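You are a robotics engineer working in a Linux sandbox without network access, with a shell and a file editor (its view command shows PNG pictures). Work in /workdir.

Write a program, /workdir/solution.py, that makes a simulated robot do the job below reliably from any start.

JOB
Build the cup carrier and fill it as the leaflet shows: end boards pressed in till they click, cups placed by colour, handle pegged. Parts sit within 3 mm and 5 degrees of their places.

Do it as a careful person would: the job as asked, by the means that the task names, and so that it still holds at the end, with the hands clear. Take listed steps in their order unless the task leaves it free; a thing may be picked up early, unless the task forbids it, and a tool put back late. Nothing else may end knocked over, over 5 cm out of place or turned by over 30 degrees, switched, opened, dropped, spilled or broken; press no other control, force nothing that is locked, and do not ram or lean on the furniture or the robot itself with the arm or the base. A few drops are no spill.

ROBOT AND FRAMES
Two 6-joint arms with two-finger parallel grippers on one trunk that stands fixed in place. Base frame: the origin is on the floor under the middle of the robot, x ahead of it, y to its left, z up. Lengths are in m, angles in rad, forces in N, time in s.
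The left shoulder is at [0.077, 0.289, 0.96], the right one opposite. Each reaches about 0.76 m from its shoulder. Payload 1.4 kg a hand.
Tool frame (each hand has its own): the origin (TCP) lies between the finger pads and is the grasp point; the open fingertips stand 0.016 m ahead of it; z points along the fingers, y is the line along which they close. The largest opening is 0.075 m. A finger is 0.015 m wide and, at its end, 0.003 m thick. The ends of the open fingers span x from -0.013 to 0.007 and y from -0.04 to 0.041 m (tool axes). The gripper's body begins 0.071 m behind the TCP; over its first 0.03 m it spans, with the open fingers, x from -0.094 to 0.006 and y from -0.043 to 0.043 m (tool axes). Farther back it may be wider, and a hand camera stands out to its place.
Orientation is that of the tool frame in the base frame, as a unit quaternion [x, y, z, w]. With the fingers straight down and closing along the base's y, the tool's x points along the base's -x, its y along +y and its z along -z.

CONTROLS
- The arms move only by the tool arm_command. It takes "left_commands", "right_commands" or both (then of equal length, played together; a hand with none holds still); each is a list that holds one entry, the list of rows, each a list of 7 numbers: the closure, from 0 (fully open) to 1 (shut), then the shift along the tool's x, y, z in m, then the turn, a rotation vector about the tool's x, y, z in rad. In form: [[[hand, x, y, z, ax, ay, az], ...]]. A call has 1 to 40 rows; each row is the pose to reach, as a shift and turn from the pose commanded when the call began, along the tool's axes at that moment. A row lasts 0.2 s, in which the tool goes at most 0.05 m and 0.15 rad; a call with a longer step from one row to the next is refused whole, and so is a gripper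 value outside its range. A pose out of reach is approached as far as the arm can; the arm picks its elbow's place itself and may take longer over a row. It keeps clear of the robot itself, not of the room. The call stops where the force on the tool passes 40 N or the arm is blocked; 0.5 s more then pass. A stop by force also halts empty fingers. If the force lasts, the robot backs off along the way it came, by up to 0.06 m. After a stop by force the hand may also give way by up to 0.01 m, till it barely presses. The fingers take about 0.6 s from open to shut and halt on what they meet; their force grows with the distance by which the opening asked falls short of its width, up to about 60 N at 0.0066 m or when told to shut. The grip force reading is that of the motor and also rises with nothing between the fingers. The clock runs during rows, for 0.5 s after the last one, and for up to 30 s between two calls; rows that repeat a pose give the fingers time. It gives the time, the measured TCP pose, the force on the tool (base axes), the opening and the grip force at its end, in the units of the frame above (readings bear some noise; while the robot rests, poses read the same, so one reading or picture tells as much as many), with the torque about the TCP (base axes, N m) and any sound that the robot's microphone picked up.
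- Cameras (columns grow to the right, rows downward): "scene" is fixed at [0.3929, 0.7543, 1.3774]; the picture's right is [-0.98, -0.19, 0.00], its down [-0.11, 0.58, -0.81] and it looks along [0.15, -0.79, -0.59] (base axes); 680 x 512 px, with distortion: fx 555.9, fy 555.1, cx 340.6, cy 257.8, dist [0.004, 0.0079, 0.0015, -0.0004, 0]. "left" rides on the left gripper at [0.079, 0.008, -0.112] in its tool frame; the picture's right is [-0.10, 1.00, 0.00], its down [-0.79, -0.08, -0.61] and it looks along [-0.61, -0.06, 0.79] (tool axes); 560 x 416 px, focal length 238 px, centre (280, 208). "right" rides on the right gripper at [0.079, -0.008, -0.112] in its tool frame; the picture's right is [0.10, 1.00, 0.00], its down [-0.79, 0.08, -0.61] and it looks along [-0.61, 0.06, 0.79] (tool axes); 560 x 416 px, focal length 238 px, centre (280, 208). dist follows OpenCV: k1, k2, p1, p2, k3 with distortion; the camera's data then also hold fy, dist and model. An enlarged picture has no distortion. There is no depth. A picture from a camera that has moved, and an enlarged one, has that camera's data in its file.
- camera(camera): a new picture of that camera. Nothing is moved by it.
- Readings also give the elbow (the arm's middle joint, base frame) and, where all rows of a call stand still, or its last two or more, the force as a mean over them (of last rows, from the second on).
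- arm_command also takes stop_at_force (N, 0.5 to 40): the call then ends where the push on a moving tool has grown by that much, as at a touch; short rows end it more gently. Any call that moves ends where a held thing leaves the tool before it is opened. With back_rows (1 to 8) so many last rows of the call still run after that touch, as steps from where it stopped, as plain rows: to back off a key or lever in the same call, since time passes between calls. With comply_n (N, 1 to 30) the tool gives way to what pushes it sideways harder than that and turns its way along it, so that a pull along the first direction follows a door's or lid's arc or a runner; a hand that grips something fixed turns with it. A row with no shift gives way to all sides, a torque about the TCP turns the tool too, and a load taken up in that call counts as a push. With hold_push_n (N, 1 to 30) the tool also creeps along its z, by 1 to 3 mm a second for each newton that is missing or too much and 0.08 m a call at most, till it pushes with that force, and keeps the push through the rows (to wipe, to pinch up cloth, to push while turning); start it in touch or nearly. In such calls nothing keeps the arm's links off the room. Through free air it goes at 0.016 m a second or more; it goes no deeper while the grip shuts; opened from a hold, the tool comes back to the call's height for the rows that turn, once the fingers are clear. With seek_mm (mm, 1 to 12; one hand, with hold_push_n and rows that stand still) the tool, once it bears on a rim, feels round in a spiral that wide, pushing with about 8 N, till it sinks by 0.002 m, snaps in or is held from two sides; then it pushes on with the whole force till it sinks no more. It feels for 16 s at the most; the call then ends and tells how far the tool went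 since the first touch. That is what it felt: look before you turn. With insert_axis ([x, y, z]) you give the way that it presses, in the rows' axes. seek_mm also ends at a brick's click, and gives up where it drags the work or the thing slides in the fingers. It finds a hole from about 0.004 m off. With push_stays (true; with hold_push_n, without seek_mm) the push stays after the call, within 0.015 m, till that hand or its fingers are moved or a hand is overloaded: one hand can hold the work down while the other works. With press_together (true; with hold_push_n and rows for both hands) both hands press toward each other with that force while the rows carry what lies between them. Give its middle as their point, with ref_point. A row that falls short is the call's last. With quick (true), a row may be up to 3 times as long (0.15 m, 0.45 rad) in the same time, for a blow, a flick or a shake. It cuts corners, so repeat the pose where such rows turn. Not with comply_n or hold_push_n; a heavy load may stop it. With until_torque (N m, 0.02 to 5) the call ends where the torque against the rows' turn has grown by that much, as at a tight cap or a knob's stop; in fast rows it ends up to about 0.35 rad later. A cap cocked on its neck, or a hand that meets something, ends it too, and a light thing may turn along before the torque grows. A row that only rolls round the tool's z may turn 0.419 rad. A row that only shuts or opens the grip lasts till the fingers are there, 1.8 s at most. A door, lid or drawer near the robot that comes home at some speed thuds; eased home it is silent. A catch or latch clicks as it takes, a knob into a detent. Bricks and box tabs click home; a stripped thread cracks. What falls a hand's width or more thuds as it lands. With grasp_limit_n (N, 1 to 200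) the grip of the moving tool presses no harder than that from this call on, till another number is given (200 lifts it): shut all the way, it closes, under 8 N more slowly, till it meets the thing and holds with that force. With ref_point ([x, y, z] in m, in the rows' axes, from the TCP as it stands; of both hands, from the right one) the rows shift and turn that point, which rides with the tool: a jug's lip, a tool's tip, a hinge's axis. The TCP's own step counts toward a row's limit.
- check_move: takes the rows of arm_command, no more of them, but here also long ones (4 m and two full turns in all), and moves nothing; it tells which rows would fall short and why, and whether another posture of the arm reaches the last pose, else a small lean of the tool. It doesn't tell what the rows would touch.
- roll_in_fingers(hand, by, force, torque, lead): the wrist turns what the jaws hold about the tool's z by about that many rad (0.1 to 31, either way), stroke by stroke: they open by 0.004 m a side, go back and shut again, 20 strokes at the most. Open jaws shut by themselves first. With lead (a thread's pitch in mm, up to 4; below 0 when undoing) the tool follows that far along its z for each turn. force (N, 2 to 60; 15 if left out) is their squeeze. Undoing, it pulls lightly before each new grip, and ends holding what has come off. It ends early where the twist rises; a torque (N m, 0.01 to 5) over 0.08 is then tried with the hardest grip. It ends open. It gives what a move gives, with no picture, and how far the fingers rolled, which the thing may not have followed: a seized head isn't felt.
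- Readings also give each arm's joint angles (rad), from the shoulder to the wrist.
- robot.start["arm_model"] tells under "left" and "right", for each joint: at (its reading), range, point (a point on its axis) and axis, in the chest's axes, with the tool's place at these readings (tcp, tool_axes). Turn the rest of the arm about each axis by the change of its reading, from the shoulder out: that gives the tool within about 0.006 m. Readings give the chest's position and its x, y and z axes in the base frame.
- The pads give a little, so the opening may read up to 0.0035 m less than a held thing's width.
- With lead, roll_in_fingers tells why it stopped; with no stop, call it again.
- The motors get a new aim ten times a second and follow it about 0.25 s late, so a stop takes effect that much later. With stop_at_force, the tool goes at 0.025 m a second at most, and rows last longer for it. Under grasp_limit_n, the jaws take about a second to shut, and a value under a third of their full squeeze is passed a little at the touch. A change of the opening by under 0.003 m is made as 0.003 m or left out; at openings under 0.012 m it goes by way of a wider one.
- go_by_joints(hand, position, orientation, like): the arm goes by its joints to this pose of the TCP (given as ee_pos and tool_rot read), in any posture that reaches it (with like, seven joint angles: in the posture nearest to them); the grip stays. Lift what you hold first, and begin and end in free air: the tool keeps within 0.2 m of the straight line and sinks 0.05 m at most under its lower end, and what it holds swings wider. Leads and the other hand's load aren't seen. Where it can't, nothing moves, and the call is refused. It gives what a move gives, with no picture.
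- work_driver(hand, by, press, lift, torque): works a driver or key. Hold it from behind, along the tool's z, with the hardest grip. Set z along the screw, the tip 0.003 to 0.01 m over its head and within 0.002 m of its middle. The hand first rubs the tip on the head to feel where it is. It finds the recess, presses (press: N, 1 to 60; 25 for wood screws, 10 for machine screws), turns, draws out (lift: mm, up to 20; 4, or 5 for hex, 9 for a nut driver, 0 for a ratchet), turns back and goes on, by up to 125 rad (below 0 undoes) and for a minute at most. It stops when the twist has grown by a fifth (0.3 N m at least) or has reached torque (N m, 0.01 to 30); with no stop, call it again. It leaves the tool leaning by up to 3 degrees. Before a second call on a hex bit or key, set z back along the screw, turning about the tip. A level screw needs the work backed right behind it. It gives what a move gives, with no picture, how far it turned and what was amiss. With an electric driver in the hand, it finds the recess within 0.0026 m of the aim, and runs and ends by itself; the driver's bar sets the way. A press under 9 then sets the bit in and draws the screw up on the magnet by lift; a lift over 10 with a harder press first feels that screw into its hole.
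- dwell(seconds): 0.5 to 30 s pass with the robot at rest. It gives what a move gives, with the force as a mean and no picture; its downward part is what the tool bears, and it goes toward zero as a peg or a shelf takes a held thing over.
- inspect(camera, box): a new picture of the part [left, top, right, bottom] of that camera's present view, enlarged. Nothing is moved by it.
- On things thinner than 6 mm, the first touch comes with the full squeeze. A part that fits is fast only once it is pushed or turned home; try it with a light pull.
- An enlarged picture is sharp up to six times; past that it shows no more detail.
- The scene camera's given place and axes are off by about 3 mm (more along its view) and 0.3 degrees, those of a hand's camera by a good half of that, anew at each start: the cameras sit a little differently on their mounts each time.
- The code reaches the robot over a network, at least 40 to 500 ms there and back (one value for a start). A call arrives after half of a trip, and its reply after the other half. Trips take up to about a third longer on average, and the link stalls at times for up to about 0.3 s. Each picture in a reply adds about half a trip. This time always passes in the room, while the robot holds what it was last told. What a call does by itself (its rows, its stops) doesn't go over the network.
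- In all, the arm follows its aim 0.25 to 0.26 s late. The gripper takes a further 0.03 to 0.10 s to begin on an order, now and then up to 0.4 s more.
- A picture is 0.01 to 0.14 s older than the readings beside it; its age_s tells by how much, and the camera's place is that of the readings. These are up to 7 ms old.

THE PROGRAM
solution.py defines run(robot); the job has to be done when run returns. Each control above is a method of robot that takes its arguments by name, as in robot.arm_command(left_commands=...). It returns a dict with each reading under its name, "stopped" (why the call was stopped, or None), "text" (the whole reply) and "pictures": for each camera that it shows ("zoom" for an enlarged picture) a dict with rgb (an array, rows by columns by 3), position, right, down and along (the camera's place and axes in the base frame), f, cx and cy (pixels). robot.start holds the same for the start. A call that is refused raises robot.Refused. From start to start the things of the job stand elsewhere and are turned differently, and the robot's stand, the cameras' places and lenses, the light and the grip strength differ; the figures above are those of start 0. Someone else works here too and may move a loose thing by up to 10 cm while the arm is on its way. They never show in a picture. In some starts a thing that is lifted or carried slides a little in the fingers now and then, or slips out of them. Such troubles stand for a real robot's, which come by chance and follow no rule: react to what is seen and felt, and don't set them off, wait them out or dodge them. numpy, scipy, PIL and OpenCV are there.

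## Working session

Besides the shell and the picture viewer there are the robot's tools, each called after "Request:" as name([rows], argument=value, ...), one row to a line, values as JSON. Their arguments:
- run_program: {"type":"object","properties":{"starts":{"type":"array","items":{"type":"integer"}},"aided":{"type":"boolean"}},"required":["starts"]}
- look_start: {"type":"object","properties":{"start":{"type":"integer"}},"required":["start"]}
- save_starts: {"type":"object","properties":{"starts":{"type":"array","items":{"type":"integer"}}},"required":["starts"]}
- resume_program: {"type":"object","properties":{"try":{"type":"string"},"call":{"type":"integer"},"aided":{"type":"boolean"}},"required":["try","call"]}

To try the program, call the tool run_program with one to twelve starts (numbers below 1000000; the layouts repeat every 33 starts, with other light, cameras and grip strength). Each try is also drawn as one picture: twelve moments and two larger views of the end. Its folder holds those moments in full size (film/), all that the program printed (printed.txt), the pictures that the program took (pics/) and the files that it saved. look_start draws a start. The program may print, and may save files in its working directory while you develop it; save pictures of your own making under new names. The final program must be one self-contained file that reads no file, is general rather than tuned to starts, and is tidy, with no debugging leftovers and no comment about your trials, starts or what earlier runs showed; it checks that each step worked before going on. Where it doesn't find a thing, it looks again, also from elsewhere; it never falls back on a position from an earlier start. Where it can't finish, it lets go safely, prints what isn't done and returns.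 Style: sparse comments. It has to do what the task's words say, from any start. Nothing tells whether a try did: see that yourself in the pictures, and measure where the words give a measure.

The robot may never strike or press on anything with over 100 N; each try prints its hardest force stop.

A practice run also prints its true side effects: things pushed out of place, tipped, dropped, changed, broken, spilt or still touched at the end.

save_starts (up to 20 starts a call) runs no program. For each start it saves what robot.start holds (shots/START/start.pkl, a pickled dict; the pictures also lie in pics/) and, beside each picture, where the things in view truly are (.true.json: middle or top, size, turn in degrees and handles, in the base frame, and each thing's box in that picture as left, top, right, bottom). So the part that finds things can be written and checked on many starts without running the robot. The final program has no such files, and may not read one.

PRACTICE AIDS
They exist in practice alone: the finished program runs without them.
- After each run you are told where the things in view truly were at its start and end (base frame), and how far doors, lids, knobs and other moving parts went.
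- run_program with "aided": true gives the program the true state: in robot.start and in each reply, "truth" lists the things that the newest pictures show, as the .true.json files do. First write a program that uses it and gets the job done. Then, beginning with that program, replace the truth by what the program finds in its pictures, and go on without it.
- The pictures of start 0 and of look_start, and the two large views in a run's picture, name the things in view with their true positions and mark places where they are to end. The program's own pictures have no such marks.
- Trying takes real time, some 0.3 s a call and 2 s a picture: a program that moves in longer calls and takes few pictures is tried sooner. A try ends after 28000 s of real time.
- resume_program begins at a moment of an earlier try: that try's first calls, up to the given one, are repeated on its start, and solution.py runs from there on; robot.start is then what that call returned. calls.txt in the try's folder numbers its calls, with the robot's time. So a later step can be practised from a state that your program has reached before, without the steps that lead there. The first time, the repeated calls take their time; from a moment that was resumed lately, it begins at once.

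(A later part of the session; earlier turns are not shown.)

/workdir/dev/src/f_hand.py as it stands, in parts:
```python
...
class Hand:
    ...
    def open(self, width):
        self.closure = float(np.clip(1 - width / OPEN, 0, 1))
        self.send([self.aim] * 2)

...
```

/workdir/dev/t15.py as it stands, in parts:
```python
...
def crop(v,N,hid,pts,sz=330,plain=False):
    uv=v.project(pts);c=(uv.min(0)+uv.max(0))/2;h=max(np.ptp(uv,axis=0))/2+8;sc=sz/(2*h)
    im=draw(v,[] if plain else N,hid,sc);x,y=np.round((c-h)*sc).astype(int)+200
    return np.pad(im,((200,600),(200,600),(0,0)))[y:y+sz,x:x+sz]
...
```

```bash
cd /workdir && md5sum solution.py dev/bak/final_049.py && cat dev/meas.py && head -3 dev/r044.txt && ls runs | tail -15
```

```text
61661dad0712d99123cfa77a7a63b14f  solution.py
61661dad0712d99123cfa77a7a63b14f  dev/bak/final_049.py
"""End errors from the true places in a run's reply. A line: start: base yaw | xy pairs in mm, in the reply's order"""
import sys,numpy as np
from scipy.optimize import least_squares
NOM=dict(base=[(0,0)],long=[(0,y) for y in(-62,0,62)],cross=[(x,0) for x in(-31,31)],green=[(62,31),(-62,-31)],white=[(0,31),(0,-31)],blue=[(-62,31),(62,-31)],bar=[(0,0)],peg=[(-107,0),(107,0)],end=[(-93,0),(93,0)])
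ORDER='base long long long cross cross green green white white blue blue bar peg peg end'.split()
for line in open(sys.argv[1]):
    name,yaw,*v=line.split();P=np.array(v,float).reshape(-1,2)
    def off(x,k):
        c,s=np.cos(np.radians(x[2])),np.sin(np.radians(x[2]));d=P[k]-x[:2]
        d=np.array([c*d[0]+s*d[1],-s*d[0]+c*d[1]])-NOM[ORDER[k]];return d[np.linalg.norm(d,axis=1).argmin()]
    x0=np.r_[P[0],float(yaw)]
    x=least_squares(lambda x:np.r_[np.concatenate([off(x,k) for k in(0,1,2,3,4,5,15)]),x[2]-x0[2]],x0).x
    e=[np.linalg.norm(off(x,k)) for k in range(len(P))]
    print(name,'wood %.1f'%max(e[:6]+e[15:]),'cups',np.round(e[6:12],1),'bar %.1f'%e[12],'pegs',np.round(e[13:15],1))
135 -94.5 408 -5 470 -9 346 0 408 -5 405 -35 410 26 433 -69 382 61 377 -1 441 -7 371 -63 444 55 408 -4 399 -110 416 102 415 88
136 -100 412 4 351 15 412 4 473 -6 406 -26 417 35 432 -61 391 71 382 11 444 -1 371 -51 452 61 412 4 430 109 392 -101 428 96
137 87 411 63 349 65 411 63 473 60 409 32 413 94 383 127 440 1 381 64 443 62 378 2 446 123 411 64 405 -43 418 171 407 -30
047_start193
047_start196
048_start196
049_start200
049_start201
049_start202
049_start203
049_start204
049_start205
049_start206
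049_start207
049_start208
049_start209
049_start210
049_start211
```

```bash
cd /workdir && cat > dev/r049.txt <<'EOF'
200 43 534 108 533 108 576 62 491 153 556 129 510 86 557 173 511 43 555 87 511 129 467 88 601 128 535 109 456 36 613 182 466 44
201 -95 409 -6 470 -12 347 -1 409 -6 406 -37 411 25 384 59 435 -70 379 -2 440 -8 373 -65 444 53 409 -7 398 -113 419 100 417 87
202 -99 414 13 352 22 475 4 413 13 409 -18 418 44 435 -52 393 81 384 17 445 10 374 -43 452 70 413 11 429 117 397 -94 400 -79
203 73 432 84 372 102 432 84 491 66 423 54 440 113 419 152 443 16 403 92 461 75 478 134 385 35 432 85 401 -16 464 187 405 -5
204 -76 408 5 408 4 348 -10 468 19 415 -26 400 35 363 58 452 -47 379 -1 439 12 425 73 392 -63 408 5 432 -98 383 109 430 -86
205 81 377 7 316 17 438 -2 377 7 372 -24 382 38 356 75 398 -57 409 3 347 12 336 -48 418 64 377 8 394 114 360 -97 363 -85
206 107 387 14 387 15 328 -4 446 33 396 -15 378 44 340 65 436 -35 418 25 358 7 399 83 375 -55 386 15 354 118 418 -87 360 103
207 -85 376 37 438 42 314 32 376 37 378 6 373 68 340 95 413 -21 408 40 345 35 350 -28 404 101 376 38 385 -68 367 145 384 -56
208 -109 400 17 459 -2 400 17 342 37 390 -13 410 47 409 -51 391 86 431 8 373 27 352 -30 451 66 400 17 364 -84 435 117 430 105
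209 104 395 -4 395 -4 335 -19 455 12 402 -33 387 27 439 -55 349 48 364 -11 425 5 411 65 380 -71 394 -2 368 102 420 -106 372 87
210 97 421 -2 359 -9 421 -2 482 5 424 -32 417 29 459 -58 384 57 452 2 391 -5 397 -66 445 64 421 -2 409 105 433 -108 410 91
211 -94 407 32 407 32 345 36 469 28 405 1 409 63 434 -31 381 97 439 30 376 35 374 -27 441 93 407 32 413 138 400 -74 413 125
EOF
python3 dev/meas.py dev/r049.txt; ls runs/049_start200; for s in 200 204 206; do echo == $s; tail -25 runs/049_start$s/printed.txt; done
```

```text
200 wood 0.9 cups [0.5 1.6 2.  1.7 0.1 1.3] bar 2.1 pegs [1.7 1.9]
201 wood 0.6 cups [1.  1.1 1.8 0.9 0.7 1. ] bar 1.0 pegs [1.3 1. ]
202 wood 0.5 cups [0.9 2.4 1.3 1.8 0.8 1.3] bar 2.1 pegs [1.9 1.4]
203 wood 0.8 cups [0.9 0.7 1.3 0.4 1.3 1.8] bar 1.2 pegs [2.6 1.6]
204 wood 0.6 cups [0.7 1.5 2.3 1.1 2.  0.5] bar 0.5 pegs [1.9 0.8]
205 wood 0.6 cups [1.9 1.9 1.5 0.6 1.6 0.9] bar 0.9 pegs [1.3 1.7]
206 wood 0.6 cups [0.9 1.2 1.9 1.8 0.6 1.3] bar 1.2 pegs [2. 1.]
207 wood 0.5 cups [1.1 1.6 1.3 0.7 0.6 2.5] bar 1.1 pegs [1.7 1.4]
208 wood 0.8 cups [0.9 0.4 1.6 2.2 2.  1.6] bar 0.2 pegs [2.  1.6]
209 wood 0.7 cups [1.5 1.1 0.8 0.8 1.6 0.2] bar 1.7 pegs [1.8 1.6]
210 wood 0.6 cups [1.8 1.5 0.6 1.2 0.9 0.9] bar 0.4 pegs [0.8 0.1]
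211 wood 0.2 cups [0.9 1.4 1.1 1.  2.2 1.5] bar 0.0 pegs [1.3 0.7]
calls.txt
film
film.png
pics
printed.txt
solution.py
== 200
the green cup slipped out of the right hand
the green cup slipped out of the right hand
the peg slipped out of the right hand
the carrier is built, filled and pegged
== 204
the cross slat slipped out of the left hand
the blue cup slipped out of the right hand
the blue cup is not where it was
the handle bar slipped out of the left hand
the carrier is built, filled and pegged
== 206
the handle bar slipped out of the right hand
the carrier is built, filled and pegged
```

View /workdir/runs/049_start200/film.png

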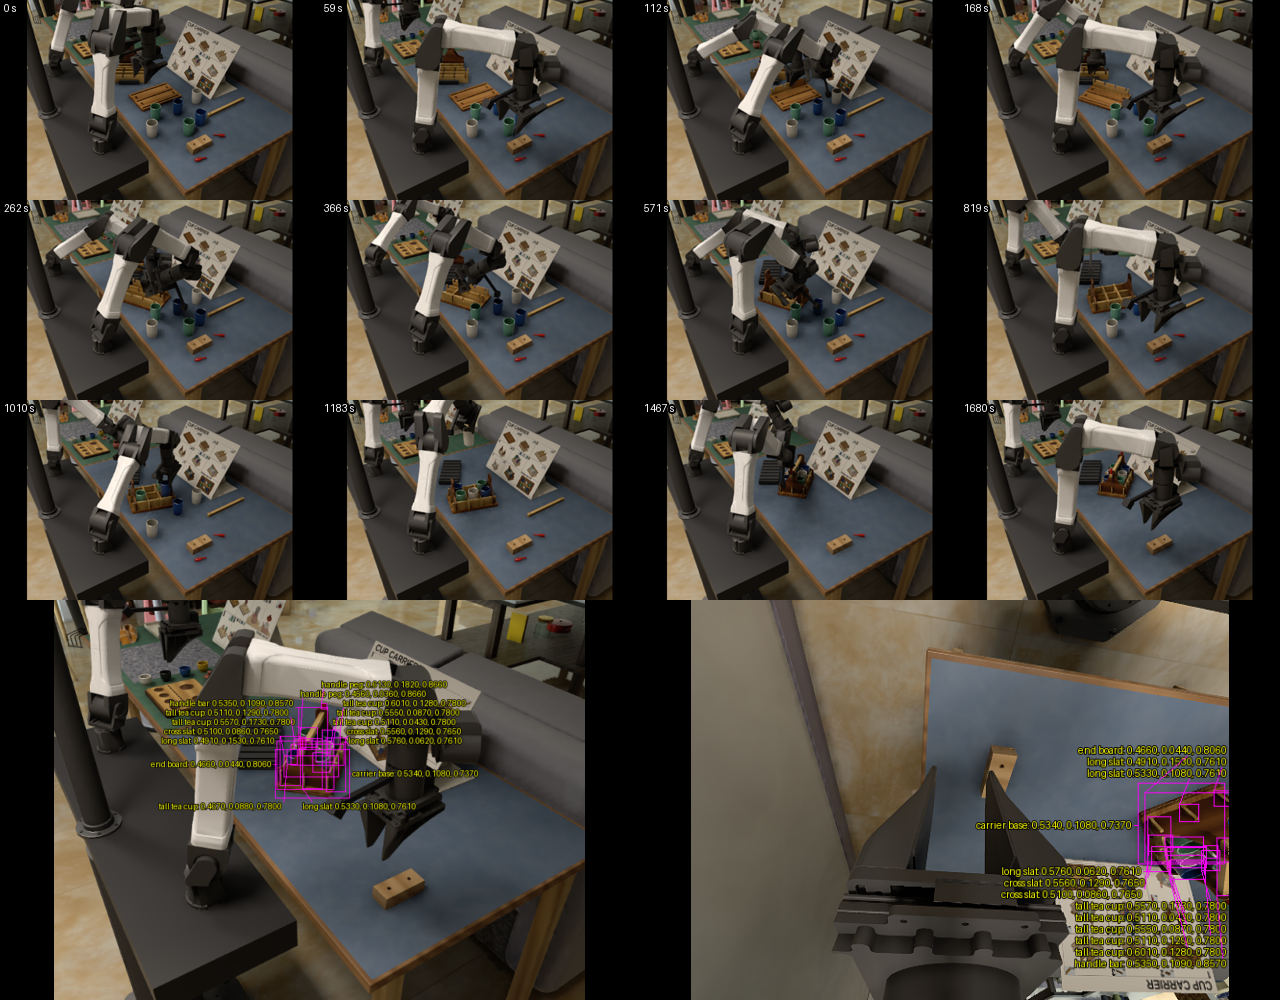

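```bash
cd /workdir && ls runs/049_start204/film; python3 - <<'EOF'
from PIL import Image
import glob
ims=[]
for s in range(200,212):
    f=sorted(glob.glob(f'runs/049_start{s}/film/*'))
    print(s,len(f),f[-3:],Image.open(f[-1]).size)
EOF
```

```text
00_0s.png
01_72s.png
02_137s.png
03_192s.png
04_301s.png
05_471s.png
06_717s.png
07_944s.png
08_1163s.png
09_1367s.png
10_1685s.png
11_1980s.png
200 12 ['runs/049_start200/film/09_1183s.png', 'runs/049_start200/film/10_1467s.png', 'runs/049_start200/film/11_1680s.png'] (640, 400)
201 12 ['runs/049_start201/film/09_1409s.png', 'runs/049_start201/film/10_1737s.png', 'runs/049_start201/film/11_2080s.png'] (640, 400)
202 12 ['runs/049_start202/film/09_1168s.png', 'runs/049_start202/film/10_1442s.png', 'runs/049_start202/film/11_1637s.png'] (640, 400)
203 12 ['runs/049_start203/film/09_1023s.png', 'runs/049_start203/film/10_1265s.png', 'runs/049_start203/film/11_1415s.png'] (640, 400)
204 12 ['runs/049_start204/film/09_1367s.png', 'runs/049_start204/film/10_1685s.png', 'runs/049_start204/film/11_1980s.png'] (640, 400)
205 12 ['runs/049_start205/film/09_1164s.png', 'runs/049_start205/film/10_1433s.png', 'runs/049_start205/film/11_1621s.png'] (640, 400)
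206 12 ['runs/049_start206/film/09_1229s.png', 'runs/049_start206/film/10_1518s.png', 'runs/049_start206/film/11_1766s.png'] (640, 400)
207 12 ['runs/049_start207/film/09_1118s.png', 'runs/049_start207/film/10_1309s.png', 'runs/049_start207/film/11_1501s.png'] (640, 400)
208 12 ['runs/049_start208/film/09_1135s.png', 'runs/049_start208/film/10_1398s.png', 'runs/049_start208/film/11_1602s.png'] (640, 400)
209 12 ['runs/049_start209/film/09_1201s.png', 'runs/049_start209/film/10_1484s.png', 'runs/049_start209/film/11_1670s.png'] (640, 400)
210 12 ['runs/049_start210/film/09_1194s.png', 'runs/049_start210/film/10_1471s.png', 'runs/049_start210/film/11_1705s.png'] (640, 400)
211 12 ['runs/049_start211/film/09_1128s.png', 'runs/049_start211/film/10_1322s.png', 'runs/049_start211/film/11_1503s.png'] (640, 400)
```

View /workdir/runs/049_start204/film.png

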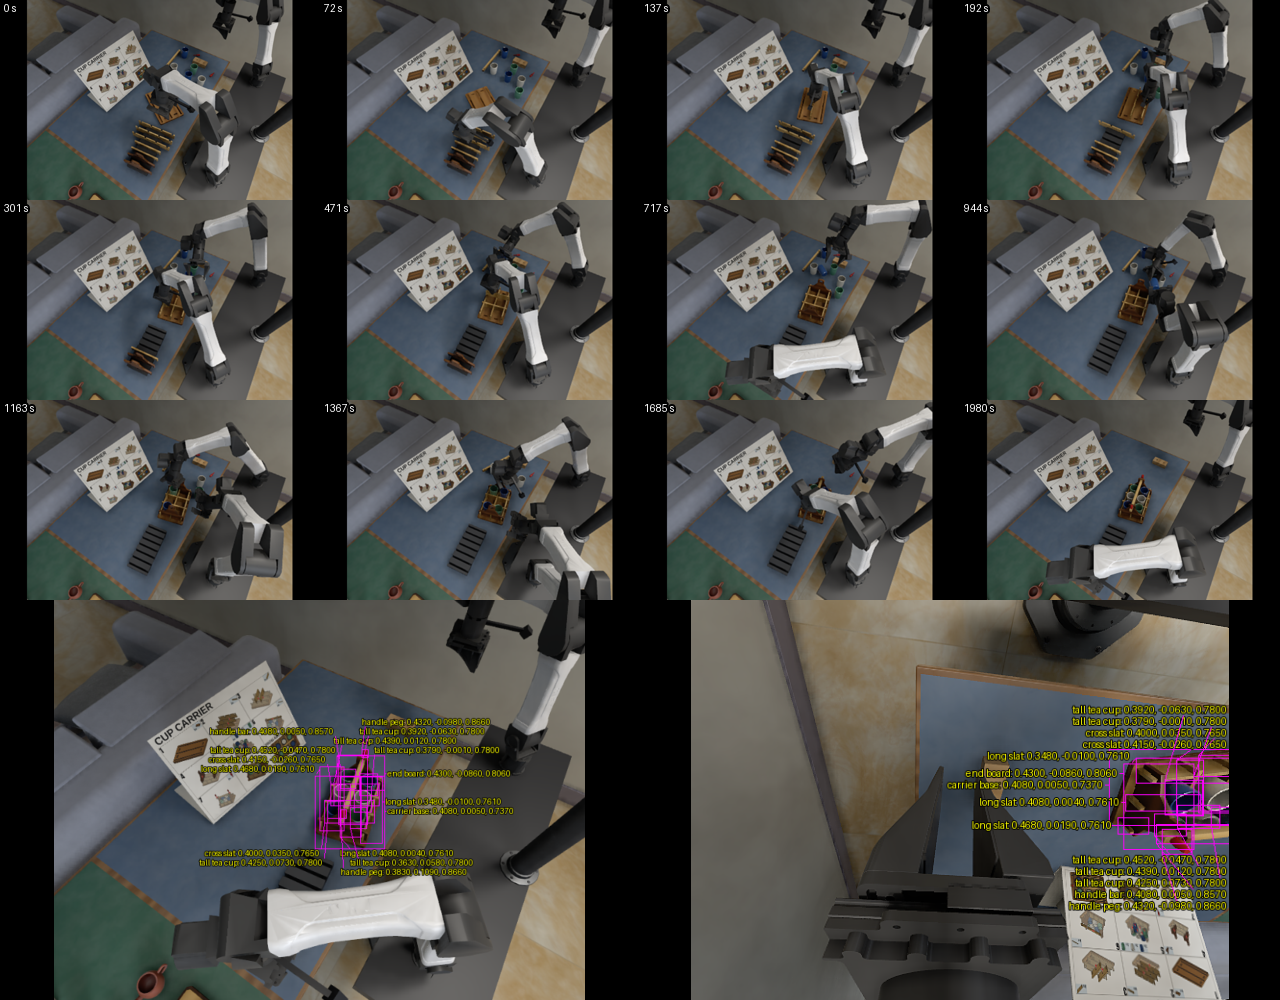

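```bash
cd /workdir && python3 - <<'EOF'
from PIL import Image, ImageDraw
import glob
W=Image.new('RGB',(4*480,3*360))
for i,s in enumerate(range(200,212)):
    f=sorted(glob.glob(f'runs/049_start{s}/film/*'))[-1]
    im=Image.open(f).convert('RGB').crop((160,60,520,330)).resize((480,360),Image.LANCZOS)
    ImageDraw.Draw(im).text((4,4),str(s),fill=(255,255,0))
    W.paste(im,(i%4*480,i//4*360))
W.save('dev/ends_049.png')
EOF
for s in $(seq 200 211); do echo "== $s"; cat runs/049_start$s/printed.txt; cmp runs/049_start$s/solution.py solution.py; done; grep -nE "open\(|truth|pickle|imwrite|\.save\(" solution.py | head
```

```text
== 200
the green cup slipped out of the right hand
the green cup slipped out of the right hand
the peg slipped out of the right hand
the carrier is built, filled and pegged
== 201
the long slat slid in the fingers
the peg is not where it was
the carrier is built, filled and pegged
== 202
the carrier is built, filled and pegged
== 203
the carrier is built, filled and pegged
== 204
the cross slat slipped out of the left hand
the blue cup slipped out of the right hand
the blue cup is not where it was
the handle bar slipped out of the left hand
the carrier is built, filled and pegged
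== 205
the cross slat slid in the fingers
the end board slid in the fingers
the carrier is built, filled and pegged
== 206
the handle bar slipped out of the right hand
the carrier is built, filled and pegged
== 207
the carrier is built, filled and pegged
== 208
the blue cup is not where it was
the carrier is built, filled and pegged
== 209
the carrier is built, filled and pegged
== 210
the cross slat slid in the fingers
the carrier is built, filled and pegged
== 211
the carrier is built, filled and pegged
1065:    def open(self, width):
1882:        hand.open(grasp.wide)
1911:        hand.open(width)
1989:        taker.open(grasp.wide)
2024:        hand.open(0)
2033:        hand.open(OPEN)
2251:        hand.open(narrow + np.clip(room - 2.5 * MM, 0, 8 * MM))
2624:        hand.open(grasp.narrow)
```

View /workdir/dev/ends_049.png

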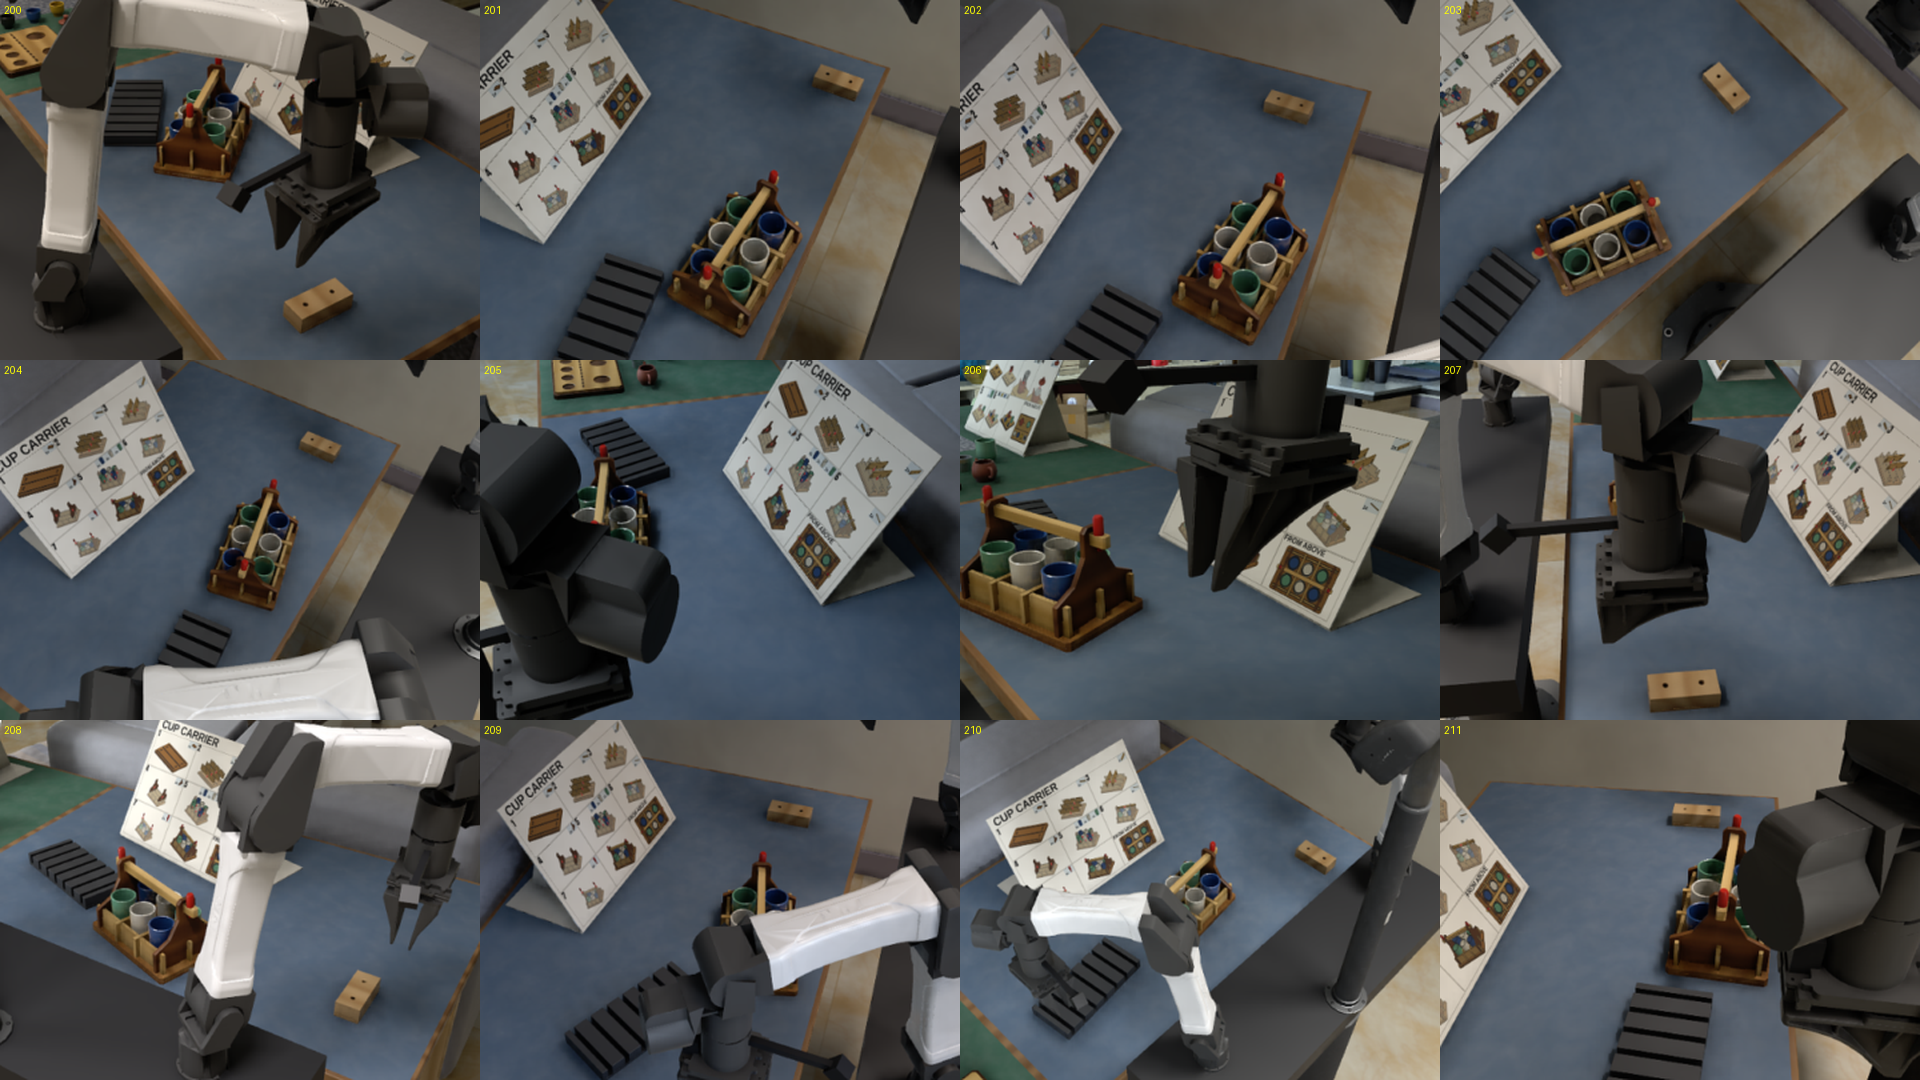

